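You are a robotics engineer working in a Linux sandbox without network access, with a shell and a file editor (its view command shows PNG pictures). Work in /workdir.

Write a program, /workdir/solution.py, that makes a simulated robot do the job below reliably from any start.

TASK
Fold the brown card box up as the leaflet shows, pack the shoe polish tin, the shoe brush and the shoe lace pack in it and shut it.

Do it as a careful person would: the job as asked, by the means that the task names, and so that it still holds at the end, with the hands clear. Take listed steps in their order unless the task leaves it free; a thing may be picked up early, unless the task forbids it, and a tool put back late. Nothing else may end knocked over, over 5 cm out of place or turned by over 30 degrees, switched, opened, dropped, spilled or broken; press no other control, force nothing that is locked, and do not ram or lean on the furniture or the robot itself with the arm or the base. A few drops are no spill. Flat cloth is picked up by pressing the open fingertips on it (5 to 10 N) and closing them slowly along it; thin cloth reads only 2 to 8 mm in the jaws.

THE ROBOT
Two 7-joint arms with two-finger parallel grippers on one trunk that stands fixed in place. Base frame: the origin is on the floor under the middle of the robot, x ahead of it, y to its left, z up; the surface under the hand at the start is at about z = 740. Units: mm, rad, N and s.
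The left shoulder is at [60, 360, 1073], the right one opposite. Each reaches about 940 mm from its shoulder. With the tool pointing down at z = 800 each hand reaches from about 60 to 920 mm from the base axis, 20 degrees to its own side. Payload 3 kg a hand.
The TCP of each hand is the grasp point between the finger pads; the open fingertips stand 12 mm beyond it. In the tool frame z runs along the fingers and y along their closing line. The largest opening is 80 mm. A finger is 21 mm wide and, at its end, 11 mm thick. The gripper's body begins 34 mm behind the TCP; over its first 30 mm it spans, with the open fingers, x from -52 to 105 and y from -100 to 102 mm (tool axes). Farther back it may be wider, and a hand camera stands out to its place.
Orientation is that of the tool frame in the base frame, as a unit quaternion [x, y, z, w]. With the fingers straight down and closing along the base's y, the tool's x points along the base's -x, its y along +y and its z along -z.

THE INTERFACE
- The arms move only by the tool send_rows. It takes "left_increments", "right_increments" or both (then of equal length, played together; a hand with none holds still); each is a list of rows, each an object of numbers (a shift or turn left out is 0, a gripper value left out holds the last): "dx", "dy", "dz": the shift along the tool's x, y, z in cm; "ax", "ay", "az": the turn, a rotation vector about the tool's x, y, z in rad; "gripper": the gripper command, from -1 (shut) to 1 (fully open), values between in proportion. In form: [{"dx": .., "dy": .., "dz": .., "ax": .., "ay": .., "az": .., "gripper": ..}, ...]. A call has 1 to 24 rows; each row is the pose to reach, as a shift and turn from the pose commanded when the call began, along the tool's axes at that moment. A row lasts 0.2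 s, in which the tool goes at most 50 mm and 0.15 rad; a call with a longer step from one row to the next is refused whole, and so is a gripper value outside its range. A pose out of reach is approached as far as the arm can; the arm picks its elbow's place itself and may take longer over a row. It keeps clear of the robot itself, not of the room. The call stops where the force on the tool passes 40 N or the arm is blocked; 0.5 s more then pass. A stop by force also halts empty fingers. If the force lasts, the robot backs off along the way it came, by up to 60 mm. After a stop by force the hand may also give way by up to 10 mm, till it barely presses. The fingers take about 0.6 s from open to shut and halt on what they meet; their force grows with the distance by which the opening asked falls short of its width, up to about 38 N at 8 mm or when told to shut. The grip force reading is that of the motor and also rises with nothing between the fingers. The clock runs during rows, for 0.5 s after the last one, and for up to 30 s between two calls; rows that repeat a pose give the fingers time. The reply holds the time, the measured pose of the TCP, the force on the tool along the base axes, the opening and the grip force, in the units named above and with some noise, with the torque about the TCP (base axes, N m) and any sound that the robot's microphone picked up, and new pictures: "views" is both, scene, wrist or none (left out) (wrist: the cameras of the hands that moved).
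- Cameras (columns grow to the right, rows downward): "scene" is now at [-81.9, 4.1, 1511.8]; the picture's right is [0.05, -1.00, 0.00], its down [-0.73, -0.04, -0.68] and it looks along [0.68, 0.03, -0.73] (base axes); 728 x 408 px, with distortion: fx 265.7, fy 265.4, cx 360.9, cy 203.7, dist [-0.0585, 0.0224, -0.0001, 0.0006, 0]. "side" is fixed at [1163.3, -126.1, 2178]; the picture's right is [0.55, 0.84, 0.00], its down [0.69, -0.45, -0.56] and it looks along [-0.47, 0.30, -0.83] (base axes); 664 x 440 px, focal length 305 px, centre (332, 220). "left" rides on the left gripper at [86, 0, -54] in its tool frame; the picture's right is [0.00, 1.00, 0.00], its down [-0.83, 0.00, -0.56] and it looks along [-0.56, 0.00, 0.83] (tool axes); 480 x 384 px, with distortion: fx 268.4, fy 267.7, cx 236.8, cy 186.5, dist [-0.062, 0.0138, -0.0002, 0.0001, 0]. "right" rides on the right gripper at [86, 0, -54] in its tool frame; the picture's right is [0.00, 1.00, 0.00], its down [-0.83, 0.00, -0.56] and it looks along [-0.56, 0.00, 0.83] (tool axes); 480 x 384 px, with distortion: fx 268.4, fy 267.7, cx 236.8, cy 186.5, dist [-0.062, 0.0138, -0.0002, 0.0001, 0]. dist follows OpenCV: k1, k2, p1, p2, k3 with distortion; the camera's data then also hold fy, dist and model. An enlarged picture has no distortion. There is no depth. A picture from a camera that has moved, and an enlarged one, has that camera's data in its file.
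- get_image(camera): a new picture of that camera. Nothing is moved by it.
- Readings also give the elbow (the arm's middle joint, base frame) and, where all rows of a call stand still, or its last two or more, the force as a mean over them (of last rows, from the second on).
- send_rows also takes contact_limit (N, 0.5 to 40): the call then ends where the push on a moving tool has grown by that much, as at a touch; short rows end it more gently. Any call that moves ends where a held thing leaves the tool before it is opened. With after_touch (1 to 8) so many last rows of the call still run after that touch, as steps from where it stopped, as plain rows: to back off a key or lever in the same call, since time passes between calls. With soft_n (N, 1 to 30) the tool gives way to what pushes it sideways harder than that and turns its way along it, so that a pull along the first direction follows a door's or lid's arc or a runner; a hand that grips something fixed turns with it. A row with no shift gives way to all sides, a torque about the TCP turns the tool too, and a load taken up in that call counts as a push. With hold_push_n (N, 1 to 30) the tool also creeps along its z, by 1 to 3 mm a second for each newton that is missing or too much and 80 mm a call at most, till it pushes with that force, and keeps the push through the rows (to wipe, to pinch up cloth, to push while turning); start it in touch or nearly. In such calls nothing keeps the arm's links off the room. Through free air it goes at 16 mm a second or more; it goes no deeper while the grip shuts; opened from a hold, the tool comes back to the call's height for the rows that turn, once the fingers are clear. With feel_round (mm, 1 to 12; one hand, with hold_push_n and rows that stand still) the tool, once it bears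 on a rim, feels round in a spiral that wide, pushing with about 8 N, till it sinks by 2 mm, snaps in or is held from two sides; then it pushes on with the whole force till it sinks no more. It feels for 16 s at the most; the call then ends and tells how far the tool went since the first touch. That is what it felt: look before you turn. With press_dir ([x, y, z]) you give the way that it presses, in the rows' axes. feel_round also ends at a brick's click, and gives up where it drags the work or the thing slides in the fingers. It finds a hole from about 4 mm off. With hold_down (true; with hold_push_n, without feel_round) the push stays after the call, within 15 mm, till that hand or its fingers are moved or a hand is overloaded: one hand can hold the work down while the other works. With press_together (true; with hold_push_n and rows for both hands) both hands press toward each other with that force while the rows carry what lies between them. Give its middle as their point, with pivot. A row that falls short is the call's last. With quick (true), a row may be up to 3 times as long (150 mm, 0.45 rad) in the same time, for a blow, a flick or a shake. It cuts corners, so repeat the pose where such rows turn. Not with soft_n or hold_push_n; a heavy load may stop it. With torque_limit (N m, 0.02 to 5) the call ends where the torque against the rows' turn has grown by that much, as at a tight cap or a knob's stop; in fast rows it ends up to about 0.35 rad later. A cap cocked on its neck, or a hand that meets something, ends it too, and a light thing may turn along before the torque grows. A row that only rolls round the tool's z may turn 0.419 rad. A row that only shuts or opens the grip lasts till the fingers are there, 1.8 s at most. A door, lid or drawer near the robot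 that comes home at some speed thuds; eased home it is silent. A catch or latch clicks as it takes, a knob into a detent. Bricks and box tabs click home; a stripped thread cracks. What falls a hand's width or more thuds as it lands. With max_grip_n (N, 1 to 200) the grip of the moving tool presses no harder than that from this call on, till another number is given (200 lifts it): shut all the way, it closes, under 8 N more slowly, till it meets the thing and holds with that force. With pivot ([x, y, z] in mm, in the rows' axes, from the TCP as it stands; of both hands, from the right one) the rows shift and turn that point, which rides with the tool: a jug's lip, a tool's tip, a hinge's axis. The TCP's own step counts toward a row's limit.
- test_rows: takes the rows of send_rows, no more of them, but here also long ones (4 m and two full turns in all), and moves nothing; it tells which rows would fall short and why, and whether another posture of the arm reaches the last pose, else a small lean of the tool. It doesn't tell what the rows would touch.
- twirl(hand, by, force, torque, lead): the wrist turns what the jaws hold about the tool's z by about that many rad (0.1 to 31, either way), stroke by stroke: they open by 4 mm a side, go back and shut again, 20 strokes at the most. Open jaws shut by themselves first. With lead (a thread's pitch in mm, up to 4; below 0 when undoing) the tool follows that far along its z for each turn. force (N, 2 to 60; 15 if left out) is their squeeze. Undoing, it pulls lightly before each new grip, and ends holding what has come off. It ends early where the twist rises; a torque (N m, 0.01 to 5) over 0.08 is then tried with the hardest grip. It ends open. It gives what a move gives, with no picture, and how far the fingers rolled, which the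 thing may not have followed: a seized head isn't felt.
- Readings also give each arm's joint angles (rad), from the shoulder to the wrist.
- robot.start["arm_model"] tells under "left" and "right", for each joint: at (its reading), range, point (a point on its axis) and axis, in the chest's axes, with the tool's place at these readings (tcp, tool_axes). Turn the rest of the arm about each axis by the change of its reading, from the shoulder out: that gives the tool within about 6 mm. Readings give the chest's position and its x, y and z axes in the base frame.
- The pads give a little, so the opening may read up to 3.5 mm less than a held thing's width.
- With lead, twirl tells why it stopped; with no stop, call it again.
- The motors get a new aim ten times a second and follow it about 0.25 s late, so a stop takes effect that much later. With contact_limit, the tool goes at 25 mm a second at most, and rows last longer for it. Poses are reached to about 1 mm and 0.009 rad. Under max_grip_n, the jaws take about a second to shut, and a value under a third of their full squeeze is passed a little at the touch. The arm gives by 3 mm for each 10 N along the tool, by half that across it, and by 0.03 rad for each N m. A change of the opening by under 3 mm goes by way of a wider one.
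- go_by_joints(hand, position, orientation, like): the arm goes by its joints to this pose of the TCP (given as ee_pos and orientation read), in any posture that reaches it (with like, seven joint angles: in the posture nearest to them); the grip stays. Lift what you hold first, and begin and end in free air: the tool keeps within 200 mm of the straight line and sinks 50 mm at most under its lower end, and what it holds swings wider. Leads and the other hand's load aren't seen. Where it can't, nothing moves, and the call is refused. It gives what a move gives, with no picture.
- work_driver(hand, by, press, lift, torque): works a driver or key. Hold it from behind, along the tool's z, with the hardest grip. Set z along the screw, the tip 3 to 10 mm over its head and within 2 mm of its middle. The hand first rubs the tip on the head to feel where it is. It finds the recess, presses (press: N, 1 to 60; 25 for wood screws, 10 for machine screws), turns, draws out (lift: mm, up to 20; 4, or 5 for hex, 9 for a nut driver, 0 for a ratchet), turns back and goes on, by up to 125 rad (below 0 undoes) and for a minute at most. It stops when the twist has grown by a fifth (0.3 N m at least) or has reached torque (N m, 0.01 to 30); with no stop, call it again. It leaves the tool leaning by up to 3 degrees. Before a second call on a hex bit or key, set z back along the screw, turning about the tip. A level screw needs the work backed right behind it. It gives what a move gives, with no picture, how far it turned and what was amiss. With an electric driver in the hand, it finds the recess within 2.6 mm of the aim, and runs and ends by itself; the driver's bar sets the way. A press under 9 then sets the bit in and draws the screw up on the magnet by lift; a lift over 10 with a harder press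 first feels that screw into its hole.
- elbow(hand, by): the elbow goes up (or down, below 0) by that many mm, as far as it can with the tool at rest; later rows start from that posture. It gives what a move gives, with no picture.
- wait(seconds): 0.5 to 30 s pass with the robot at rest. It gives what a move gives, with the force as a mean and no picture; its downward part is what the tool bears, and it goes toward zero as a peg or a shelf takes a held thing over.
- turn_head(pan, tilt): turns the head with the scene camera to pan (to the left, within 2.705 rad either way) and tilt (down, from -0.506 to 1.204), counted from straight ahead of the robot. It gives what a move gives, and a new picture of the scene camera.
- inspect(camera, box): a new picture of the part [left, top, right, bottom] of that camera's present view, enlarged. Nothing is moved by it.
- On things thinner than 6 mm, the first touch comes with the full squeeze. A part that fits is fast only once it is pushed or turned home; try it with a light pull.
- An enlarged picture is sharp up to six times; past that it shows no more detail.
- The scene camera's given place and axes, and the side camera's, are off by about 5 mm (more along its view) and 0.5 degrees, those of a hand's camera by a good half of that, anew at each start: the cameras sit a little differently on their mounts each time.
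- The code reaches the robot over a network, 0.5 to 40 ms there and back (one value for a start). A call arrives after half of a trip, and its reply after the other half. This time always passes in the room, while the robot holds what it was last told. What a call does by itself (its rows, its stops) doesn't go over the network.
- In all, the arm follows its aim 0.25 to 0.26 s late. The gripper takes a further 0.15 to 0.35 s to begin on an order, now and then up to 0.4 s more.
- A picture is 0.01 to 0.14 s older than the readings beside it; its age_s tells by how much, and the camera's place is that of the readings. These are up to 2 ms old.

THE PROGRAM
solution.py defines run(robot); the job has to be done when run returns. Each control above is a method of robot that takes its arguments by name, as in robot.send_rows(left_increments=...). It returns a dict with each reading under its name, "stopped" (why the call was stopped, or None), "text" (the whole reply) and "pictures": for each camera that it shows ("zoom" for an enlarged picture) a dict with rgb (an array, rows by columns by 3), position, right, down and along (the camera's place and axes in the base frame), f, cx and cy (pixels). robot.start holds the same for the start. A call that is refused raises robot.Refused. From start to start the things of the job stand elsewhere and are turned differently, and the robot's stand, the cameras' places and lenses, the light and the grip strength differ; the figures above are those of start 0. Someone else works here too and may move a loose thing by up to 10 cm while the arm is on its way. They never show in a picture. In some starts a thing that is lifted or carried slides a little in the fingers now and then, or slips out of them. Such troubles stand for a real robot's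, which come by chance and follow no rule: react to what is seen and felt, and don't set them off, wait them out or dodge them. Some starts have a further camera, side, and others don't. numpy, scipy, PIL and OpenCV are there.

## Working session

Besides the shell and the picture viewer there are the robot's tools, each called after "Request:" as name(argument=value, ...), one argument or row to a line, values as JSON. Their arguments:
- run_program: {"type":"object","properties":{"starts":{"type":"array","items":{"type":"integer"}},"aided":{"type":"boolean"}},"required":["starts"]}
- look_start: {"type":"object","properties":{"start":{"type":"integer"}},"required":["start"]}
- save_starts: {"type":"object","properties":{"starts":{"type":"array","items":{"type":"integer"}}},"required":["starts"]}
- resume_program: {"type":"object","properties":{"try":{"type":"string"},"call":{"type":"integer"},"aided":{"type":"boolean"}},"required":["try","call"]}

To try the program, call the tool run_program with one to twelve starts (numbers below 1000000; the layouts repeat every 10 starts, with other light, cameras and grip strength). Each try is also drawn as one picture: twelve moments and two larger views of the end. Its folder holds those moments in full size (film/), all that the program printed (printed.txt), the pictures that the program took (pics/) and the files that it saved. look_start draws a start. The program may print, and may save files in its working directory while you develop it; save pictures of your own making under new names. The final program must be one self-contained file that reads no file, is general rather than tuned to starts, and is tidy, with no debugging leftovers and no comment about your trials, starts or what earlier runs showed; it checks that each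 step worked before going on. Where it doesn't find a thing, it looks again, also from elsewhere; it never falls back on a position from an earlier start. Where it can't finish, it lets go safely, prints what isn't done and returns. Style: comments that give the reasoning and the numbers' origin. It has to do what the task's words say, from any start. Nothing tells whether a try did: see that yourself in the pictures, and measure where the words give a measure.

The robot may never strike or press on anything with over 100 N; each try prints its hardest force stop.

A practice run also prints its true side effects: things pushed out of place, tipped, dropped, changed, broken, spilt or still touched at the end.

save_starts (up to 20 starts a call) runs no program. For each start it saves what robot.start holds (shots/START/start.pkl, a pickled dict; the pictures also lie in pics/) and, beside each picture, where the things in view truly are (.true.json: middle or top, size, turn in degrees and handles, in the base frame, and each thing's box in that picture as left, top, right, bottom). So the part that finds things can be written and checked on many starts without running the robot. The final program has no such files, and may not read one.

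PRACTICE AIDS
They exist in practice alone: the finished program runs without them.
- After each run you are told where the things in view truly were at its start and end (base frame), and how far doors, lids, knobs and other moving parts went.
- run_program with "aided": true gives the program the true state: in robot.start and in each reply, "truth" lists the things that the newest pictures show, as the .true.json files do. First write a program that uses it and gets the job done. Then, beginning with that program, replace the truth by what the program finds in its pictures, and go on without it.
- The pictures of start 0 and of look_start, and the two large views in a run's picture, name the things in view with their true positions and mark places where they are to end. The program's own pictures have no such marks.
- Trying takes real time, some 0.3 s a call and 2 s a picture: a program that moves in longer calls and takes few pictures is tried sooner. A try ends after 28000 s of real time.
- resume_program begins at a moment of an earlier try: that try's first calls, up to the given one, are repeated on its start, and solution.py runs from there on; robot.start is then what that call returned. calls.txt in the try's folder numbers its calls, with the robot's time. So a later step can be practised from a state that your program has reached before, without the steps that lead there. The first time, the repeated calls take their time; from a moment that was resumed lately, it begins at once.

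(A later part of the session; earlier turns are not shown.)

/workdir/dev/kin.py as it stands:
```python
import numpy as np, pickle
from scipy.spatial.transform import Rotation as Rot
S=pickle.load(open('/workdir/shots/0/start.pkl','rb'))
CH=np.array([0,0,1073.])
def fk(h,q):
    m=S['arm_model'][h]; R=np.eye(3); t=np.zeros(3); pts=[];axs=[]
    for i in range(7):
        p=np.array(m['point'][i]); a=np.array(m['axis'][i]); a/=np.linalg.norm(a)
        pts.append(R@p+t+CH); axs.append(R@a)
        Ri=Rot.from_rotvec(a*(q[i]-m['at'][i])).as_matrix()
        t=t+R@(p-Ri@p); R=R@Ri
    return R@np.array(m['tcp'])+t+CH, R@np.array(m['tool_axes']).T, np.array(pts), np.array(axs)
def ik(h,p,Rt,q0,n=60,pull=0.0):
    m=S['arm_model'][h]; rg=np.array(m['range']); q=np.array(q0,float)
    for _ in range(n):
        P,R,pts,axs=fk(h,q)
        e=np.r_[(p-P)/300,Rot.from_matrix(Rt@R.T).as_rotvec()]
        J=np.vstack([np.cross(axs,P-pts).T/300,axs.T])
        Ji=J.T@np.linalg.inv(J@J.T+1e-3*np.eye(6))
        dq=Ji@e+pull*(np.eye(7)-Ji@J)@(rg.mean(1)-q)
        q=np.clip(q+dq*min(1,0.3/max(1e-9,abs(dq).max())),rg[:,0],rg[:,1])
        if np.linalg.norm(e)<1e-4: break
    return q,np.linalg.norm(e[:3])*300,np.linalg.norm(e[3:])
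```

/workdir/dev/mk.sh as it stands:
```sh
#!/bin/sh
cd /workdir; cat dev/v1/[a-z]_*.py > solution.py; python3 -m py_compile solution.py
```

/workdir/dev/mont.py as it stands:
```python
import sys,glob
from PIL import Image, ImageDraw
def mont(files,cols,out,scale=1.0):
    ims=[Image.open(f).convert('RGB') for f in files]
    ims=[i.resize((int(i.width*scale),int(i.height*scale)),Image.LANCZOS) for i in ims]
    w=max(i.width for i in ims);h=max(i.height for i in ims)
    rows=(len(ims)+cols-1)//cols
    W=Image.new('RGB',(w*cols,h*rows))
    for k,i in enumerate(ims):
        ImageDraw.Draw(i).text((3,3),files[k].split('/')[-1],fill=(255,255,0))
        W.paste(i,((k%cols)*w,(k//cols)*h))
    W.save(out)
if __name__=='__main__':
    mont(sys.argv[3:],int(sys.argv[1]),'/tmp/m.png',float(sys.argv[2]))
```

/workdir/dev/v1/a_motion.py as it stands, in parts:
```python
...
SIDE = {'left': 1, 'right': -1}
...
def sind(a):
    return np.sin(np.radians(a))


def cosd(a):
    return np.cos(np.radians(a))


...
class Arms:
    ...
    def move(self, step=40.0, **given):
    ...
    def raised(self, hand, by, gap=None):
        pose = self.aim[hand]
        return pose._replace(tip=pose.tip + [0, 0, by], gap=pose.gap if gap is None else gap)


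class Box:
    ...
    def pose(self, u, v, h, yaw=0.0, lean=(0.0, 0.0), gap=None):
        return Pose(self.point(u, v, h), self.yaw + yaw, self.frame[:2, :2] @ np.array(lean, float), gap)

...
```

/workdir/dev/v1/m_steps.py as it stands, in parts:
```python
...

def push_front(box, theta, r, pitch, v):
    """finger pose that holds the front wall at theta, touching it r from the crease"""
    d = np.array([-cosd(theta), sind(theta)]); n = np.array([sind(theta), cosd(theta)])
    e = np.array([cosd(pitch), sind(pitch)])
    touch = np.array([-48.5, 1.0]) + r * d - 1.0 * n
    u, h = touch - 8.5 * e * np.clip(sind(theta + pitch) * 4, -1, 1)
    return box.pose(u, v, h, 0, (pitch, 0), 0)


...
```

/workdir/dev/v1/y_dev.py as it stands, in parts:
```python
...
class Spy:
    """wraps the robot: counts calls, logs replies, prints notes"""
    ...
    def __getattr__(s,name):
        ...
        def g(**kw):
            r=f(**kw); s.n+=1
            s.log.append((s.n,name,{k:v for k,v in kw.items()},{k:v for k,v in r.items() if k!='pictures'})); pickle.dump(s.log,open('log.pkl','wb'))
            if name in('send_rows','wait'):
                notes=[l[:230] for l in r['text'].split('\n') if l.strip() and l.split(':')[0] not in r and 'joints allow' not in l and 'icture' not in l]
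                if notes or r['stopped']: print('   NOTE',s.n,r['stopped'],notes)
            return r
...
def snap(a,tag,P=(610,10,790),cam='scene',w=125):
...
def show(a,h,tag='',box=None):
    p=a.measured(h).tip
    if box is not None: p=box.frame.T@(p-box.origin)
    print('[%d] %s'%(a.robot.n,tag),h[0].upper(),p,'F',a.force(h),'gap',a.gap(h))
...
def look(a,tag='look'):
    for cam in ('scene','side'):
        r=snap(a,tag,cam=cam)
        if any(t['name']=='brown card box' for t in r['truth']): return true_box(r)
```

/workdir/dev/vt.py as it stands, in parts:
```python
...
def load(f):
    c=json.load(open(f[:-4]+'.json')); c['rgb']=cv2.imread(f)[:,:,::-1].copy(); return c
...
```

Request:
resume_program(
  try="runs/013_start9",
  call=7,
  aided=true,
)

```text
start 9: the program ran to its end; ended at 77 s after 42 calls; force stops 0; side effects: care box left inner is still touched; picture: runs/016_start9/film.png
truly, at the start (base frame, mm): brown card box middle [613.0, -2.0, 741.0], turned -90.0 degrees; shoe polish tin middle [624.0, 334.0, 749.0], turned -86.0 degrees; brown card box inside top [617.0, -2.0, 742.0], turned -90.0 degrees; shoe brush middle [615.0, -334.0, 751.0], turned -88.0 degrees; shoe lace pack middle [728.0, -262.0, 749.0], turned -78.0 degrees; brown card box right front ear middle [541.0, -101.0, 741.0], turned to -0.0 degrees (shut 90.0, open 0.0); brown card box right inner wall middle [614.0, -165.0, 741.0], turned to -0.0 degrees (shut 90.0, open 0.0); brown card box right wall top middle [614.0, -137.0, 741.0], turned to -0.0 degrees (shut 90.0, open 0.0); brown card box left inner wall middle [613.0, 161.0, 741.0], turned to -0.0 degrees (shut 90.0, open 0.0); brown card box right outer wall middle [613.0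, -109.0, 741.0], turned to -0.0 degrees (shut 90.0, open 0.0); brown card box left wall top middle [613.0, 134.0, 741.0], turned to -0.0 degrees (shut 90.0, open 0.0); brown card box left outer wall middle [613.0, 105.0, 741.0], turned to -0.0 degrees (shut 90.0, open 0.0); brown card box left front ear middle [540.0, 97.0, 741.0], turned to -0.0 degrees (shut 90.0, open 0.0); brown card box left back ear middle [686.0, 98.0, 741.0], turned to 0.0 degrees (shut 90.0, open 0.0); brown card box front wall middle [539.0, -2.0, 741.0], turned to 0.0 degrees (shut 90.0, open 0.0); brown card box right back ear middle [686.0, -101.0, 741.0], turned to 0.0 degrees (shut 90.0, open 0.0)
truly, at the end (base frame, mm): brown card box middle [601.0, 22.0, 741.0], turned -84.0 degrees; shoe polish tin middle [624.0, 334.0, 749.0], turned -86.0 degrees; brown card box inside top [605.0, 23.0, 742.0], turned -84.0 degrees; shoe brush middle [615.0, -334.0, 751.0], turned -88.0 degrees; shoe lace pack middle [728.0, -262.0, 749.0], turned -78.0 degrees; brown card box left inner wall middle [584.0, 184.0, 741.0], turned to 0.0 degrees (shut 90.0, open 0.0); brown card box left wall top middle [587.0, 157.0, 741.0], turned to -0.0 degrees (shut 90.0, open 0.0); brown card box left outer wall middle [590.0, 129.0, 741.0], turned to 0.0 degrees (shut 90.0, open 0.0); brown card box left back ear middle [663.0, 128.0, 746.0], turned to 0.3 degrees (shut 90.0, open 0.0); brown card box left front ear middle [518.0, 113.0, 742.0], turned to 0.3 degrees (shut 90.0, open 0.0); brown card box left lid wing middle [738.0, 128.0, 758.0], turned to 0.2 degrees (shut 90.0, open 0.0); brown card box right lid wing middle [757.0, -54.0, 760.0], turned to 5.4 degrees (shut 90.0, open 0.0); brown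 card box right inner wall middle [617.0, -140.0, 741.0], turned to 0.2 degrees (shut 90.0, open 0.0); brown card box right back ear middle [683.0, -69.0, 746.0], turned to 0.1 degrees (shut 90.0, open 0.0); brown card box back wall middle [675.0, 30.0, 746.0], turned to 10.7 degrees (shut 90.0, open 0.0); brown card box right wall top middle [615.0, -112.0, 741.0], turned to -0.2 degrees (shut 90.0, open 0.0)
truly, parts that move: brown card box right front ear turns from 90 (shut) to 0 (open) degrees: -0 at the start, -0 to 0.1 on the way, 0.1 at the end; brown card box right inner wall turns from 90 (shut) to 0 (open) degrees: -0 at the start, -0 to 0.3 on the way, 0.2 at the end; brown card box right wall top turns from 90 (shut) to 0 (open) degrees: -0 at the start, -0.2 to -0 on the way, -0.2 at the end; brown card box left inner wall turns from 90 (shut) to 0 (open) degrees: -0 at the start, -0 to 0.2 on the way, 0 at the end; brown card box right outer wall turns from 90 (shut) to 0 (open) degrees: -0 at the start, -0 to 0.4 on the way, 0.2 at the end; brown card box left wall top turns from 90 (shut) to 0 (open) degrees: -0 at the start, -0.2 to -0 on the way, -0 at the end; brown card box left outer wall turns from 90 (shut) to 0 (open) degrees: -0 at the start, -0 to 0.5 on the way, 0 at the end; brown card box left front ear turns from 90 (shut) to 0 (open) degrees: -0 at the start, -0 to 0.3 on the way, 0.3 at the end
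[9] look box[584, 14, 741] y0 t0
[12] back L [68.6 29.4  1.7] F [-3.3  2.9 13.8] gap 60.0
[14] pre R [-66.7 -65.4  70.5] F [-0.3  0.1 -0.6] gap 0.0
[15] pre box[593, 13, 769] y0 t35 bW=35 fW=6
[17] pre_rest box[593, 13, 769] y0 t35 bW=35 fW=6
[19] free box[611, 13, 752] y3 t13 bW=13 fW=1
[20] hold L [14.9 51.8  2. ] F [-4.2  2.8 14.2] gap 30.0
[21] hold box[610, 13, 741] y3 t0 bW=13 fW=1
[23] f122 box[611, 13, 741] y3 t0 bW=13 fW=1
   NOTE 24 stopped in row 2 (right hand): the force on the tool changed by as much as was asked (hand on the other arm); the commanded pose now lies on the row's line, as far along as the tool got []
[25] over R [-37.8 -66.3  29.6] F [-1.6  0.3 -0.5] gap 0.0
[26] fover box[612, 12, 741] y4 t0 bW=13 fW=1
[29] look box[613, 13, 752] y4 t13 bW=13 fW=1
[32] hold L [-10.3  19.4   2.7] F [ 0.  -0.5 -0.2] gap 50.1
[33] hold box[612, 12, 741] y4 t1 bW=13 fW=1
[35] 78 R [  86.8 -106.    89.9] F [ 0.1 -0.3  0.1] gap 0.0
[36] b78 box[601, 23, 741] y6 t0 RLidw=5 bW=10 fW=1
[38] b30 box[601, 23, 741] y6 t0 Lid=-2 RLidw=5 bW=10 fW=1
[40] flap L [  2.  170.8   3.6] F [-0.7  1.3  3.6] gap 50.3
[41] 120 R [   9.2 -105.2   96.5] F [0.3 0.1 0.6] gap 0.0
[42] b120 box[601, 22, 741] y6 t0
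[44] 144 R [ -24.1 -104.8   68.9] F [ 0.   0.  -0.1] gap 0.0
[45] b144 box[601, 22, 741] y6 t0
[47] brest box[601, 22, 741] y6 t0 RLidw=5
[49] look box[601, 22, 741] y6 t0 RLidw=5 bW=11
```

```bash
cd /workdir; python3 - <<'E'
import pickle
L=pickle.load(open('runs/016_start9/log.pkl','rb'))
for n,name,kw,r in L:
    if name=='send_rows' and n in (13,16,18,22,24,27,32):
        print(n,{k:(len(v) if isinstance(v,list) else v) for k,v in kw.items()},r['stopped'],r['left_ee_pos'],r['right_ee_pos'],r['right_contact_force'])
        print('    ',[l for l in r['text'].split('\n') if l.split(':')[0] not in r])
print(L[5][3]['text'])
E
```

```text
13 {'right_increments': 14} None [653.5, 42.8, 753.9] [508.7, -51.2, 819.2] [0.0, -0.2, -0.6]
     []
16 {'right_increments': 7} None [653.5, 42.8, 753.9] [508.6, -51.2, 819.0] [0.2, -0.1, 0.4]
     []
18 {'left_increments': 8} None [598.0, 65.1, 773.1] [508.8, -51.3, 818.9] [-0.5, -0.1, 0.0]
     []
22 {'right_increments': 22} None [600.9, 66.1, 753.9] [539.1, -51.6, 779.9] [-5.5, -1.2, 1.4]
     []
24 {'right_increments': 12, 'contact_limit': 2.5} stopped in row 2 (right hand): the force on the tool changed by as much as was asked (hand on the other arm); the commanded pose now lies on the row's line, as far along as the tool got [601.1, 66.2, 754.1] [539.5, -51.3, 779.4] [-1.5, -1.2, 1.5]
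     []
27 {'right_increments': 6} None [600.9, 66.1, 754.1] [503.7, -52.7, 782.5] [-0.1, -0.5, -0.3]
     []
32 {'left_increments': 4} None [601.5, 31.6, 754.7] [777.0, -137.8, 756.2] [0.0, -0.2, 0.7]
     []
time_s: 18.3
left_ee_pos: [653.5, 42.8, 753.9]
left_orientation: [1.0, 0.003, 0.0, 0.0]
left_contact_force: [-3.1, 1.4, 12.6]
left_torque: [0.03, 0.0, 0.11]
left_finger_gap: 60.0
left_finger_force: 0.0
left_joint angles: [-0.023, 0.977, 0.586, 1.621, -0.719, 0.77, -2.243]
left_elbow: [360.0, 319.6, 1193.1]
right_ee_pos: [508.7, -51.2, 819.2]
right_orientation: [-0.001, 0.924, 0.0, 0.383]
right_contact_force: [0.0, -0.2, -0.6]
right_torque: [0.01, -0.05, 0.01]
right_finger_gap: 0.0
right_finger_force: 18.3
right_joint angles: [1.787, 0.974, -1.082, 2.487, -0.319, -0.379, 1.471]
right_elbow: [71.9, -67.0, 1216.9]
right hand out of reach, approached as far as the arm can: row 11 (row 11: the arm would meet the other arm; short by 10.0 mm and 0.0 rad)
right joints allow a turn about the tool's z of: [0.0, -1.571]
chest position: [-0.3, 0.0, 1073.0]
chest axes: [[1.0, 0.0, 0.0003], [0.0, 1.0, 0.0], [-0.0003, 0.0, 1.0]]
head pan, tilt: [-0.065, 0.782]
```

```bash
cd /workdir; python3 - <<'E'
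import pickle
for run in ('016','015'):
  L=pickle.load(open('runs/%s_start9/log.pkl'%run,'rb'))
  for n,name,kw,r in L:
    if name=='send_rows':
        print(n,'L' if 'left_increments' in kw else '','R' if 'right_increments' in kw else '',r['right_ee_pos'],r['right_elbow'],r['right_joint angles'],r['left_elbow'],[l[50:] for l in r['text'].split('\n') if 'reach' in l])
E
```

```text
10 L R [426.7, -135.6, 840.2] [81.3, -143.8, 1316.9] [1.848, 0.632, -1.321, 2.747, -0.894, -0.361, 1.644] [343.7, 334.3, 1229.7] []
11 L R [450.2, -52.1, 725.2] [23.4, -39.4, 1128.6] [1.888, 1.241, -0.93, 2.489, -0.171, -0.469, 1.662] [359.6, 323.9, 1197.7] []
12 L  [450.0, -52.0, 725.4] [23.4, -39.4, 1128.6] [1.888, 1.241, -0.93, 2.489, -0.171, -0.471, 1.662] [360.0, 319.6, 1193.1] []
13  R [508.7, -51.2, 819.2] [71.9, -67.0, 1216.9] [1.787, 0.974, -1.082, 2.487, -0.319, -0.379, 1.471] [360.0, 319.6, 1193.1] ['arm can: row 11 (row 11: the arm would meet the other arm; short by 10.0 mm and 0.0 rad)']
16  R [508.6, -51.2, 819.0] [71.9, -67.0, 1216.9] [1.787, 0.976, -1.082, 2.487, -0.319, -0.38, 1.473] [360.0, 319.6, 1193.1] ['arm can: row 1 (row 1: the arm would meet the other arm; short by 11.0 mm and 0.0 rad)']
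18 L  [508.8, -51.3, 818.9] [71.9, -67.0, 1216.9] [1.787, 0.976, -1.082, 2.487, -0.318, -0.38, 1.471] [340.0, 346.4, 1240.2] []
20 L  [508.6, -51.3, 819.1] [71.9, -67.0, 1216.9] [1.787, 0.976, -1.082, 2.487, -0.318, -0.38, 1.471] [344.9, 342.7, 1229.8] []
22  R [539.1, -51.6, 779.9] [156.0, -98.9, 1234.5] [1.443, 0.862, -0.866, 2.327, -0.49, -0.295, 1.431] [345.3, 343.0, 1228.1] []
24  R [539.5, -51.3, 779.4] [157.2, -94.3, 1239.6] [1.445, 0.862, -0.864, 2.325, -0.487, -0.291, 1.429] [348.0, 340.3, 1227.8] []
27  R [503.7, -52.7, 782.5] [130.2, -96.8, 1251.0] [1.548, 0.822, -0.897, 2.421, -0.454, -0.279, 1.436] [346.7, 341.3, 1228.5] []
28 L R [483.2, -156.3, 861.9] [174.1, -297.7, 1373.6] [0.574, 0.162, -0.12, 2.498, 0.045, 0.492, 1.21] [314.8, 354.1, 1278.0] []
30 L R [778.5, -148.4, 815.7] [367.6, -331.5, 1177.4] [0.058, 0.993, 0.12, 1.292, 0.841, 1.009, 1.119] [276.1, 254.6, 1299.6] []
31 L R [777.0, -137.8, 756.0] [377.7, -323.1, 1135.2] [0.072, 1.126, 0.133, 1.208, 0.846, 0.963, 1.087] [296.7, 240.9, 1263.9] []
32 L  [777.0, -137.8, 756.2] [381.0, -323.9, 1137.4] [0.072, 1.124, 0.133, 1.21, 0.846, 0.962, 1.087] [306.8, 235.4, 1244.5] []
34  R [774.5, -90.6, 755.9] [375.0, -306.2, 1128.0] [0.131, 1.148, 0.15, 1.173, 0.848, 0.923, 1.138] [306.8, 235.4, 1244.5] []
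35  R [707.2, -95.5, 838.4] [334.0, -317.9, 1242.3] [0.096, 0.77, 0.188, 1.644, 0.929, 0.843, 1.063] [306.8, 235.4, 1244.5] []
37  R [783.8, -91.1, 779.3] [377.5, -305.1, 1133.1] [0.126, 1.129, 0.148, 1.147, 0.826, 0.956, 1.178] [306.8, 235.4, 1244.5] []
39 L  [784.0, -91.6, 780.2] [374.8, -308.4, 1135.8] [0.126, 1.127, 0.148, 1.148, 0.826, 0.955, 1.178] [316.9, 384.0, 1273.7] []
40 L  [784.0, -91.5, 780.0] [374.8, -308.4, 1135.8] [0.126, 1.129, 0.148, 1.148, 0.826, 0.955, 1.178] [321.5, 382.6, 1269.3] []
41  R [629.7, -99.8, 845.0] [299.0, -326.1, 1294.7] [0.061, 0.581, 0.25, 1.96, 1.045, 0.749, 0.935] [322.3, 381.8, 1263.4] []
43  R [596.5, -101.7, 817.2] [299.8, -326.0, 1294.7] [0.049, 0.581, 0.279, 2.053, 1.126, 0.689, 0.831] [322.3, 381.8, 1263.4] []
46  R [722.5, -94.2, 834.3] [344.7, -317.3, 1230.5] [0.094, 0.822, 0.188, 1.566, 0.895, 0.864, 1.094] [322.3, 381.8, 1263.4] []
48  R [725.6, -181.4, 857.0] [332.3, -352.8, 1251.6] [-0.016, 0.742, 0.15, 1.627, 0.869, 0.97, 1.031] [321.9, 381.3, 1268.4] []
10 L R [427.0, -135.4, 840.2] [80.3, -141.8, 1315.9] [1.852, 0.637, -1.316, 2.754, -0.859, -0.367, 1.618] [343.7, 350.3, 1231.7] []
11 L R [450.4, -52.5, 725.4] [26.8, -39.0, 1132.0] [1.878, 1.225, -0.92, 2.489, -0.152, -0.459, 1.639] [360.8, 341.2, 1198.8] []
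12 L  [450.0, -52.1, 725.0] [26.7, -38.4, 1131.6] [1.878, 1.229, -0.92, 2.489, -0.15, -0.464, 1.639] [363.8, 338.2, 1196.6] []
13  R [477.9, -52.0, 726.2] [52.7, -39.2, 1133.1] [1.794, 1.23, -0.925, 2.429, -0.175, -0.466, 1.604] [363.8, 338.2, 1196.6] []
14  R [518.5, -51.7, 782.9] [114.3, -73.9, 1216.4] [1.62, 0.953, -0.956, 2.403, -0.37, -0.363, 1.456] [363.8, 338.2, 1196.6] []
15  R [554.5, -52.3, 774.3] [171.0, -100.4, 1235.7] [1.37, 0.862, -0.817, 2.276, -0.489, -0.269, 1.393] [363.8, 338.2, 1196.6] []
17  R [503.5, -51.8, 781.6] [128.4, -90.4, 1246.8] [1.555, 0.836, -0.894, 2.424, -0.419, -0.298, 1.407] [363.8, 338.2, 1196.6] []
18 L R [483.5, -156.2, 861.4] [174.6, -299.6, 1371.7] [0.531, 0.161, -0.079, 2.505, 0.038, 0.473, 1.21] [337.5, 350.9, 1242.3] []
20 L R [656.5, -147.8, 833.2] [297.5, -314.7, 1291.6] [0.145, 0.585, 0.129, 1.932, 0.771, 0.653, 0.913] [244.0, 271.5, 1328.2] []
21 L R [744.0, -143.5, 817.5] [352.7, -337.7, 1216.5] [0.033, 0.869, 0.173, 1.52, 0.894, 0.88, 1.056] [179.7, 210.2, 1337.5] []
22 L R [744.0, -137.8, 757.6] [369.9, -333.0, 1173.2] [0.042, 1.004, 0.183, 1.443, 0.906, 0.836, 1.009] [195.6, 153.6, 1288.1] []
23 L  [743.8, -137.6, 757.6] [364.4, -330.8, 1176.7] [0.042, 1.004, 0.183, 1.445, 0.906, 0.833, 1.009] [195.6, 154.4, 1288.1] []
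24 L  [743.7, -137.5, 757.7] [364.4, -330.8, 1176.7] [0.042, 1.002, 0.183, 1.445, 0.908, 0.833, 1.009] [219.5, 194.8, 1302.9] []
26  R [742.6, -95.5, 757.6] [370.7, -314.1, 1167.6] [0.096, 1.025, 0.199, 1.412, 0.909, 0.796, 1.054] [219.5, 194.8, 1302.9] []
27 L  [742.8, -96.0, 757.8] [370.7, -314.1, 1167.6] [0.094, 1.025, 0.199, 1.412, 0.909, 0.796, 1.052] [195.6, 156.3, 1287.8] []
29 L  [742.8, -95.7, 757.8] [370.7, -314.1, 1167.6] [0.096, 1.025, 0.199, 1.412, 0.909, 0.796, 1.054] [193.3, 154.8, 1290.3] []
30 L  [742.8, -95.8, 757.8] [370.7, -314.1, 1167.6] [0.096, 1.025, 0.199, 1.412, 0.909, 0.796, 1.054] [167.0, 169.9, 1316.0] []
31 L  [742.8, -95.9, 757.9] [370.7, -314.1, 1167.6] [0.096, 1.025, 0.199, 1.412, 0.909, 0.796, 1.054] [233.2, 197.8, 1300.5] []
32 L  [742.7, -95.8, 758.0] [370.7, -314.1, 1167.6] [0.096, 1.025, 0.199, 1.414, 0.909, 0.796, 1.054] [254.1, 179.3, 1261.4] []
33 L  [742.6, -95.9, 758.1] [370.7, -314.1, 1167.6] [0.096, 1.025, 0.199, 1.412, 0.909, 0.796, 1.054] [260.8, 180.6, 1257.8] []
35  R [673.8, -97.5, 840.1] [321.1, -322.9, 1268.1] [0.059, 0.681, 0.246, 1.812, 0.997, 0.745, 1.002] [260.8, 180.6, 1257.8] []
37  R [752.6, -96.2, 782.0] [368.7, -316.0, 1176.1] [0.094, 1.0, 0.192, 1.391, 0.885, 0.831, 1.098] [260.8, 180.6, 1257.8] []
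39 L  [752.6, -96.1, 782.2] [365.4, -316.1, 1177.5] [0.094, 0.998, 0.194, 1.395, 0.887, 0.827, 1.096] [296.1, 316.8, 1292.0] []
40 L  [752.5, -96.2, 782.3] [368.4, -317.7, 1178.1] [0.094, 0.998, 0.194, 1.395, 0.887, 0.827, 1.096] [300.6, 312.7, 1288.8] []
41  R [596.7, -99.4, 846.4] [282.3, -326.6, 1312.5] [0.026, 0.51, 0.314, 2.091, 1.138, 0.668, 0.871] [300.6, 312.7, 1288.8] []
43  R [564.0, -100.0, 817.5] [284.5, -330.1, 1306.4] [0.016, 0.524, 0.346, 2.166, 1.237, 0.614, 0.754] [300.6, 312.7, 1288.8] []
46  R [688.9, -97.2, 835.8] [329.5, -322.6, 1254.7] [0.063, 0.724, 0.239, 1.745, 0.967, 0.763, 1.028] [300.6, 312.7, 1288.8] []
48  R [689.8, -183.4, 857.9] [314.5, -356.5, 1275.6] [-0.047, 0.639, 0.192, 1.81, 0.932, 0.878, 0.97] [300.6, 312.7, 1288.8] []
```

View /workdir/runs/016_start9/film.png

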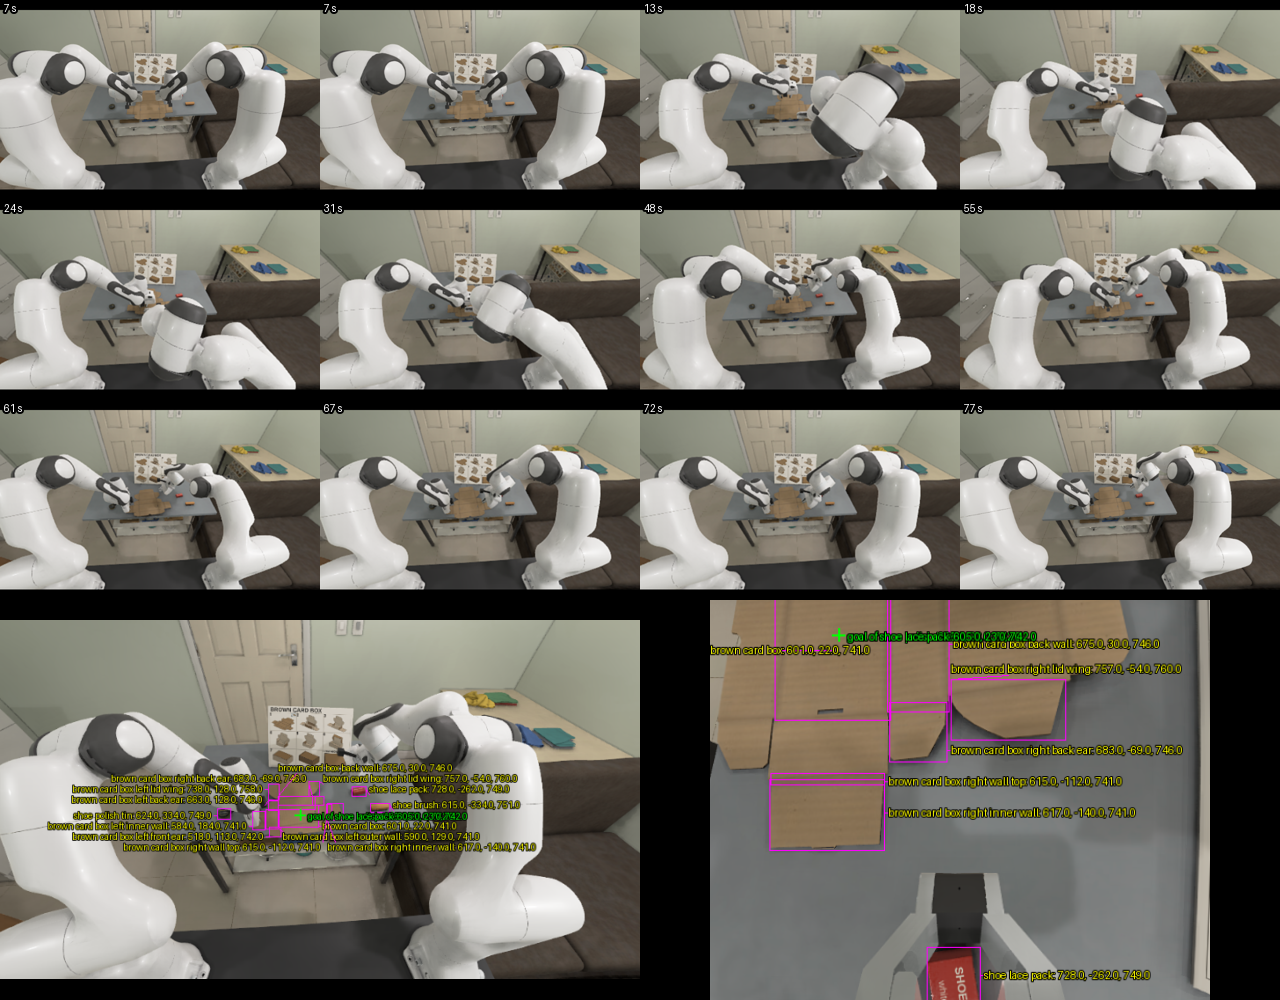

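```bash
cd /workdir; cat > /tmp/k.py <<'E'
import sys; sys.path.insert(0,'dev')
from kin import *
np.set_printoptions(precision=2,suppress=True)
print(S['arm_model']['right'])
for h,q in (('right',[1.787,0.974,-1.082,2.487,-0.319,-0.379,1.471]),('left',[-0.023,0.977,0.586,1.621,-0.719,0.77,-2.243])):
    P,R,pts,axs=fk(h,np.array(q)); print(h,P); print(np.c_[pts.round(),axs])
E
python3 /tmp/k.py; python3 dev/mont.py 2 1 runs/016_start9/film/0[2-5]*.png
```

```text
{'at': [0.10856, -0.17977, 0.09739, 2.44608, 0.02269, 0.87458, 0.18989], 'range': [[-2.86234, 2.86234], [-1.72788, 1.72788], [-2.86234, 2.86234], [0.10472, 3.03687], [-2.86234, 2.86234], [-0.57596, 3.12414], [-3.64774, 2.07694]], 'point': [[60.0, -360.0, 0.0], [60.0, -360.0, 0.0], [3.8, -366.1, 310.9], [83.3, -349.4, 325.6], [424.2, -281.9, 142.6], [424.2, -281.9, 142.6], [510.6, -265.3, 35.6]], 'axis': [[0.0, 0.0, 1.0], [-0.1084, 0.9941, 0.0], [-0.1777, -0.0194, 0.9839], [-0.203, 0.979, -0.0174], [0.7535, 0.1449, -0.6413], [-0.1888, 0.982, 0.0001], [0.0, 0.0001, -1.0]], 'slides': [False, False, False, False, False, False, False], 'tcp': [510.6, -265.3, -64.4], 'tool_axes': [[-1.0, 0.0001, 0.0], [0.0001, 1.0, 0.0001], [0.0, 0.0001, -1.0]]}
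right [509.3  -52.08 819.22]
[[  60.   -360.   1073.      0.      0.      1.  ]
 [  60.   -360.   1073.     -0.98   -0.21    0.  ]
 [   4.   -105.   1251.     -0.18    0.81    0.56]
 [  70.    -68.   1219.     -0.57    0.38   -0.73]
 [ 357.   -140.    959.      0.63   -0.37   -0.68]
 [ 357.   -140.    959.     -0.7     0.1    -0.7 ]
 [ 439.    -52.    890.      0.71   -0.     -0.71]]
left [654.43  43.7  753.53]
[[  60.    360.   1073.      0.      0.     -1.  ]
 [  60.    360.   1073.     -0.02    1.      0.  ]
 [ 322.    366.   1250.     -0.83   -0.02   -0.56]
 [ 361.    321.   1193.      0.29    0.84   -0.46]
 [ 599.    112.    961.     -0.44    0.54    0.72]
 [ 599.    112.    961.      0.78    0.63    0.  ]
 [ 654.     44.    854.     -0.     -0.      1.  ]]
```

View /tmp/m.png

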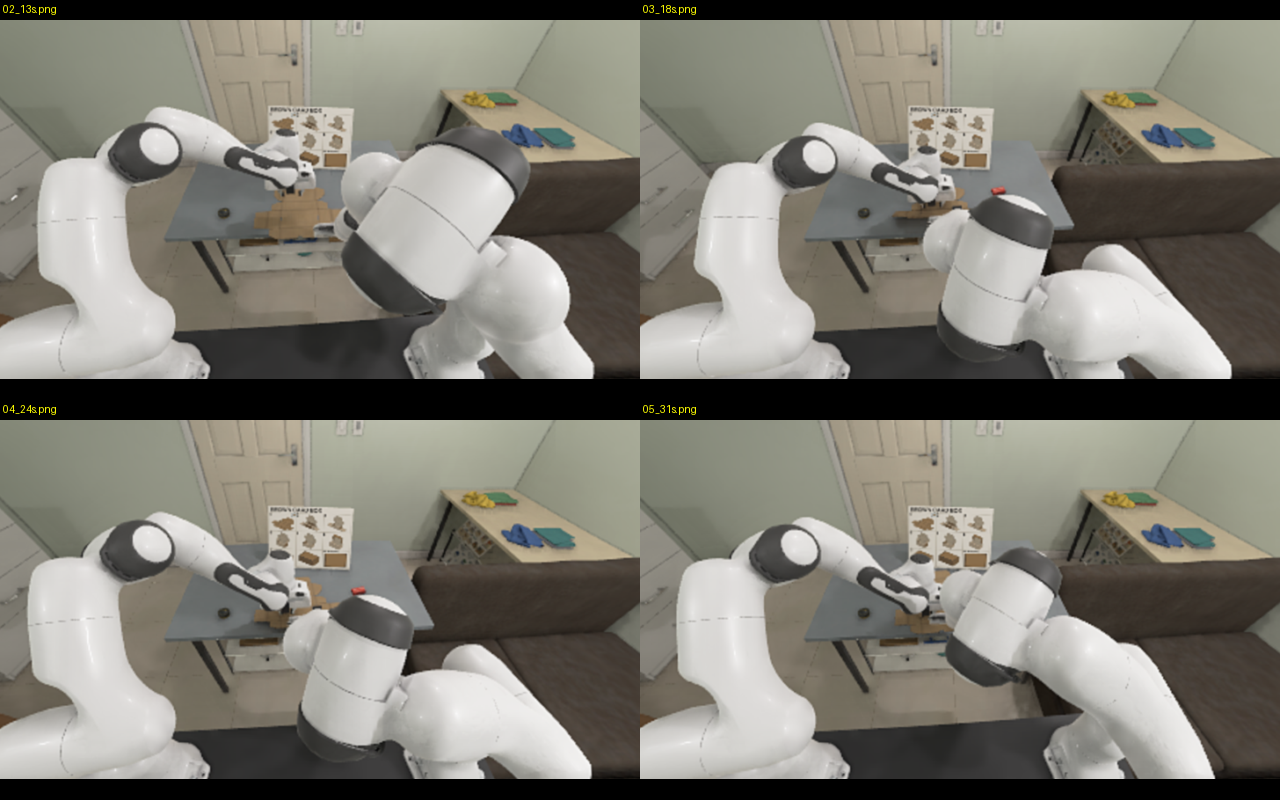

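```bash
cd /workdir; python3 - <<'E'
s=open('dev/v1/m_steps.py').read()
i=s.index("def push_front")
s=s[:i]+'''PITCH = 36.0


def under_edge(box, crease, length, angle):
    """finger under the front edge of whatever turns about the crease at u"""
    edge = np.array([crease, 0.0]) + length * np.array([-cosd(angle), sind(angle)])
    slope = max(90 - PITCH, angle)
    u, h = edge + 16 * np.array([cosd(slope), -sind(slope)]) - 8.5 * np.array([cosd(PITCH), sind(PITCH)])
    return box.pose(u, -66, h, 0, (PITCH, 0), 0)


def push_front(box, theta, r=38):
    """finger pose that holds the front wall at theta, touching it r from the crease"""
    d = np.array([-cosd(theta), sind(theta)]); n = np.array([sind(theta), cosd(theta)])
    e = np.array([cosd(PITCH), sind(PITCH)])
    touch = np.array([-48.5, 1.0]) + r * d - 1.0 * n
    u, h = touch - 8.5 * e * np.clip(sind(theta + PITCH) * 4, -1, 1)
    return box.pose(u, -66, h, 0, (PITCH, 0), 0)


def raise_front(a, box):
    back = lambda h: box.pose(68, 36, h, -180, (-20, 0), 56)
    hold = lambda h: box.pose(14, 44, h, -180, (-14, 0), 44)
    clear = box.pose(-116, -66, -24, 0, (PITCH, 0), 0)
    a.move(left=back(70), right=box.pose(-116, -120, 60, 0, (15, 0), 0))
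    a.move(left=back(12), right=clear)
    a.move(step=5, left=back(-2.5))
    show(a, 'left', 'back', box)
    a.move(step=15, right=[under_edge(box, 48.5, 149, t) for t in (-2, 10, 25, 40, 56)])
    a.reply = a.robot.wait(seconds=2.5)
    show(a, 'right', 'pre', box); snap(a, 'pre')
    a.move(step=25, right=[under_edge(box, 48.5, 149, t) for t in (40, 25, 10, -2)])
    snap(a, 'pre_rest')
    a.move(step=20, left=[back(45), hold(45), hold(25)])
    snap(a, 'free')
    a.move(step=6, left=hold(-3.5))
    show(a, 'left', 'hold', box); snap(a, 'hold')
    a.move(step=8, right=[under_edge(box, -48.5, 52, t) for t in (0, 20, 40, 55)] + [push_front(box, t) for t in (75, 90, 105, 122)])
    snap(a, 'f122')
    a.move(step=2, right=[push_front(box, t) for t in (135, 150)], contact_limit=2.5)
    a.reply = a.robot.wait(seconds=5)
    show(a, 'right', 'over', box); snap(a, 'fover')
    a.move(step=12, right=[push_front(box, t, 40) for t in (120, 100, 65)])
    a.move(right=[box.pose(-90, -150, 100, -30, (10, 10), 0)])


def flap_hold(box, hand, h):
    s = SIDE[hand]
    return box.pose(0, 172 * s, h, -90 * s, (0, -10 * s), 50)


def push_back(box, theta):
    d = np.array([cosd(theta), sind(theta)]); n = np.array([-sind(theta), cosd(theta)])
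    over = np.clip((theta - 80) / 20, 0, 1)
    lean = np.interp(theta, (20, 40), (48, 60))
    v = np.interp(theta, (20, 40), (-101, -96))
    ramp = 8.5 * sind(lean) + (117 + v + 8.5 * cosd(lean)) * cosd(lean) / sind(lean)
    touch = np.array([48.5, 1.0]) + (118 - 13 * over) * d - n
    u, h = touch - [-12, ramp - (ramp + 7) * over]
    return box.pose(u, v, max(h, 9), -90, (0, lean), 0)


def raise_back(a, box):
    hold = lambda h: box.pose(-14, 20, h, 0, (0, 0), 50)
    under = push_back(box, 17)
    aside = under._replace(tip=under.tip + box.frame @ [0, -42, 0])
    a.move(right=[box.pose(60, -175, 90, -90, (0, 45), 0), aside._replace(tip=aside.tip + [0, 0, 35]), aside])
    snap(a, 'aside')
    a.move(step=15, right=under)
    a.move(left=[a.raised('left', 85), hold(85), hold(20)])
    snap(a, 'swap')
    a.move(step=8, left=hold(-4.5))
    show(a, 'left', 'hold', box); snap(a, 'hold')
    a.move(step=12, right=[push_back(box, t) for t in (25, 35, 50, 65, 80)])
    a.reply = a.robot.wait(seconds=1.5)
    show(a, 'right', '80', box); snap(a, 'b80')
    a.move(step=20, right=[push_back(box, t) for t in (60, 45, 33)])
    snap(a, 'b30')
    a.move(left=[hold(75), flap_hold(box, 'left', 75), flap_hold(box, 'left', 10)])
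    a.move(step=5, left=flap_hold(box, 'left', -3.5)); show(a, 'left', 'flap', box)
    a.move(step=15, right=[push_back(box, t) for t in (45, 60)])
    snap(a, 'b60')
    a.move(step=15, right=[push_back(box, t) for t in (80, 100, 120)])
    show(a, 'right', '120', box); snap(a, 'b120')
    a.move(step=15, right=[push_back(box, t) for t in (132, 144)])
    a.reply = a.robot.wait(seconds=5)
    show(a, 'right', '144', box); snap(a, 'b144')
    a.move(step=20, right=[push_back(box, t) for t in (130, 115, 100, 80, 70)])
    snap(a, 'brest')
    a.move(right=box.pose(100, -190, 110, -90, (0, 45), 0))
'''
open('dev/v1/m_steps.py','w').write(s)
s=open('dev/v1/y_dev.py').read()
s=s.replace("if l.strip() and l.split(':')[0] not in r and","if l.strip() and (l.split(':')[0] not in r or 'reach' in l or 'ound' in l) and")
open('dev/v1/y_dev.py','w').write(s)
E
cat > dev/v1/z_run.py <<'E'

def run(robot):
    a=Arms(Spy(robot,7))
    box=look(a)
    raise_front(a,box)
    box.origin+=[2,-1,0]
    raise_back(a,box)
    box=look(a)
E
dev/mk.sh
```

```text
(no output)
```

Request:
resume_program(
  try="runs/013_start9",
  call=7,
  aided=true,
)

```text
start 9: the program ran to its end; ended at 87 s after 47 calls; force stops 1, the hardest at 40 N; side effects: care box left inner is still touched; picture: runs/017_start9/film.png
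truly, at the start (base frame, mm): brown card box middle [613.0, -2.0, 741.0], turned -90.0 degrees; shoe polish tin middle [624.0, 334.0, 749.0], turned -86.0 degrees; brown card box inside top [617.0, -2.0, 742.0], turned -90.0 degrees; shoe brush middle [615.0, -334.0, 751.0], turned -88.0 degrees; shoe lace pack middle [728.0, -262.0, 749.0], turned -78.0 degrees; brown card box right front ear middle [541.0, -101.0, 741.0], turned to -0.0 degrees (shut 90.0, open 0.0); brown card box right inner wall middle [614.0, -165.0, 741.0], turned to -0.0 degrees (shut 90.0, open 0.0); brown card box right wall top middle [614.0, -137.0, 741.0], turned to -0.0 degrees (shut 90.0, open 0.0); brown card box left inner wall middle [613.0, 161.0, 741.0], turned to -0.0 degrees (shut 90.0, open 0.0); brown card box right outer wall middle [613.0, -109.0, 741.0], turned to -0.0 degrees (shut 90.0, open 0.0); brown card box left wall top middle [613.0, 134.0, 741.0], turned to -0.0 degrees (shut 90.0, open 0.0); brown card box left outer wall middle [613.0, 105.0, 741.0], turned to -0.0 degrees (shut 90.0, open 0.0); brown card box left front ear middle [540.0, 97.0, 741.0], turned to -0.0 degrees (shut 90.0, open 0.0); brown card box left back ear middle [686.0, 98.0, 741.0], turned to 0.0 degrees (shut 90.0, open 0.0); brown card box front wall middle [539.0, -2.0, 741.0], turned to 0.0 degrees (shut 90.0, open 0.0); brown card box right back ear middle [686.0, -101.0, 741.0], turned to 0.0 degrees (shut 90.0, open 0.0)
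truly, at the end (base frame, mm): brown card box middle [582.0, 22.0, 741.0], turned -85.0 degrees; shoe polish tin middle [624.0, 334.0, 749.0], turned -86.0 degrees; brown card box inside top [586.0, 22.0, 742.0], turned -85.0 degrees; shoe brush middle [615.0, -334.0, 751.0], turned -88.0 degrees; shoe lace pack middle [728.0, -262.0, 749.0], turned -78.0 degrees; brown card box left inner wall middle [568.0, 184.0, 741.0], turned to -0.3 degrees (shut 90.0, open 0.0); brown card box left wall top middle [571.0, 157.0, 741.0], turned to -0.2 degrees (shut 90.0, open 0.0); brown card box left outer wall middle [573.0, 128.0, 741.0], turned to 0.2 degrees (shut 90.0, open 0.0); brown card box left back ear middle [645.0, 127.0, 750.0], turned to 0.3 degrees (shut 90.0, open 0.0); brown card box left front ear middle [520.0, 116.0, 765.0], turned to -0.9 degrees (shut 90.0, open 0.0); brown card box left lid wing middle [716.0, 125.0, 777.0], turned to 0.2 degrees (shut 90.0, open 0.0); brown card box right inner wall middle [596.0, -140.0, 742.0], turned to 0.2 degrees (shut 90.0, open 0.0); brown card box right lid wing middle [729.0, -56.0, 784.0], turned to 23.8 degrees (shut 90.0, open 0.0); brown card box right back ear middle [662.0, -71.0, 750.0], turned to 0.1 degrees (shut 90.0, open 0.0); brown card box right wall top middle [594.0, -113.0, 742.0], turned to -0.2 degrees (shut 90.0, open 0.0); brown card box back wall middle [655.0, 28.0, 750.0], turned to 21.3 degrees (shut 90.0, open 0.0)
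truly, parts that move: brown card box right front ear turns from 90 (shut) to 0 (open) degrees: -0 at the start, -0.9 to -0 on the way, -0.8 at the end; brown card box right inner wall turns from 90 (shut) to 0 (open) degrees: -0 at the start, -0 to 0.3 on the way, 0.2 at the end; brown card box right wall top turns from 90 (shut) to 0 (open) degrees: -0 at the start, -0.2 to -0 on the way, -0.2 at the end; brown card box left inner wall turns from 90 (shut) to 0 (open) degrees: -0 at the start, -0.5 to 0.2 on the way, -0.3 at the end; brown card box right outer wall turns from 90 (shut) to 0 (open) degrees: -0 at the start, -0 to 0.6 on the way, 0.3 at the end; brown card box left wall top turns from 90 (shut) to 0 (open) degrees: -0 at the start, -0.4 to -0 on the way, -0.2 at the end; brown card box left outer wall turns from 90 (shut) to 0 (open) degrees: -0 at the start, -0 to 0.7 on the way, 0.2 at the end; brown card box left front ear turns from 90 (shut) to 0 (open) degrees: -0 at the start, -0.9 to -0 on the way, -0.9 at the end
[9] look box[584, 14, 741] y0 t0
[12] back L [69.6 35.1  5.1] F [-4.9  2.3 16.1] gap 56.2
[14] pre R [-33.  -66.1 105. ] F [-0.5 -0.  -0.2] gap 0.0
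[15] pre box[606, 13, 781] y0 t56 LoW=1 RoW=1 bW=56 fW=3
[17] pre_rest box[586, 13, 749] y0 t10 LoW=1 bW=10 fW=-1
[19] free box[586, 13, 749] y0 t10 LoW=1 bW=10 fW=-1
[20] hold L [14.7 42.4  4.3] F [-5.3  2.  16.5] gap 44.0
[21] hold box[586, 13, 741] y0 t0 LoW=1 bW=11 fW=1
[23] f122 box[587, 12, 741] y1 t0 LoW=1 bW=11 fW=117
   NOTE 24 stopped in row 11 (right hand): the force on the tool changed by as much as was asked; the commanded pose now lies on the row's line, as far along as the tool got []
[25] over R [-21.7 -66.1  24.9] F [-0.5 -0.3  1.2] gap 0.0
[26] fover box[588, 12, 741] y1 t0 LfE=-1 RfE=-1 bW=11 fW=136
   NOTE 29 stopped in row 15 (right hand): the force on the tool passed its limit at 40 N (the readings are from after the stop); the commanded pose is now the measured one []
[30] aside box[594, 11, 741] y3 t0 LfE=-1 bW=11 fW=79
[34] swap box[593, 15, 742] y6 t1 LfE=-1 RLidw=1 RfE=-1 bW=13 fW=79
[35] hold L [-11.4  17.7   3.4] F [-0.8  0.  -0.7] gap 49.8
[36] hold box[593, 15, 741] y6 t0 LfE=-1 RLidw=1 RfE=-1 bW=13 fW=78
[38] 80 R [ 82.4 -95.5  94.7] F [ 0.8 -0.  -0.7] gap 0.0
[39] b80 box[583, 19, 744] y3 t3 LfE=-1 Lid=5 RLidw=49 RfE=-1 bW=55 fW=78
[41] b30 box[582, 22, 742] y5 t1 LfE=-1 RLidw=24 RfE=-1 bW=22 fW=78
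[43] flap L [  1.1 169.9   4.2] F [-0.2 -0.9  0.4] gap 49.9
[45] b60 box[582, 22, 741] y5 t0 LfE=-1 RLidw=24
[46] 120 R [  8.5 -95.9  98.6] F [-0.2 -0.5  0.2] gap 0.0
[47] b120 box[582, 22, 741] y5 t0 LfE=-1 RfE=-1
[49] 144 R [-23.3 -95.   70.1] F [ 0.1 -0.1 -0. ] gap 0.0
[50] b144 box[582, 22, 741] y5 t0 LfE=-1 RfE=-1 fW=78
[52] brest box[582, 22, 741] y5 t0 LfE=-1 RLidw=24
[54] look box[582, 22, 741] y5 t0 LfE=-1 RLidw=24 bW=21
```

```bash
cd /workdir; cat > dev/lg.py <<'E'
import pickle,sys
L=pickle.load(open('/workdir/runs/%s/log.pkl'%sys.argv[1],'rb'))
ns=set(map(int,sys.argv[2:]))
for n,name,kw,r in L:
    if n in ns:
        print(n,name,{k:(len(v) if isinstance(v,list) else v) for k,v in kw.items()})
        for h in('left','right'): print('   ',h[0],r[h+'_ee_pos'],r[h+'_orientation'],'F',r[h+'_contact_force'],'T',r[h+'_torque'],'g',r[h+'_finger_gap'],'elb',r[h+'_elbow'])
E
python3 dev/lg.py 017_start9 16 23 24 25 27 28 29 31 32;  python3 dev/mont.py 3 0.7 runs/017_start9/s0[2-4,7-9]*.png
```

```text
16 send_rows {'right_increments': 8}
    l [658.8, 48.6, 756.3] [0.985, 0.003, -0.171, 0.001] F [-2.0, 1.8, 15.0] T [0.12, -0.06, 0.17] g 56.2 elb [378.8, 312.8, 1141.2]
    r [478.7, -51.8, 727.0] [0.001, 0.95, 0.002, 0.311] F [0.1, -0.4, -0.3] T [0.02, -0.02, 0.01] g 0.0 elb [104.0, -56.4, 1184.7]
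23 inspect {'camera': 'scene', 'box': 4}Traceback (most recent call last):
  File "/workdir/dev/lg.py", line 7, in <module>
    for h in('left','right'): print('   ',h[0],r[h+'_ee_pos'],r[h+'_orientation'],'F',r[h+'_contact_force'],'T',r[h+'_torque'],'g',r[h+'_finger_gap'],'elb',r[h+'_elbow'])
                                               ~^^^^^^^^^^^^^
KeyError: 'left_ee_pos'
```

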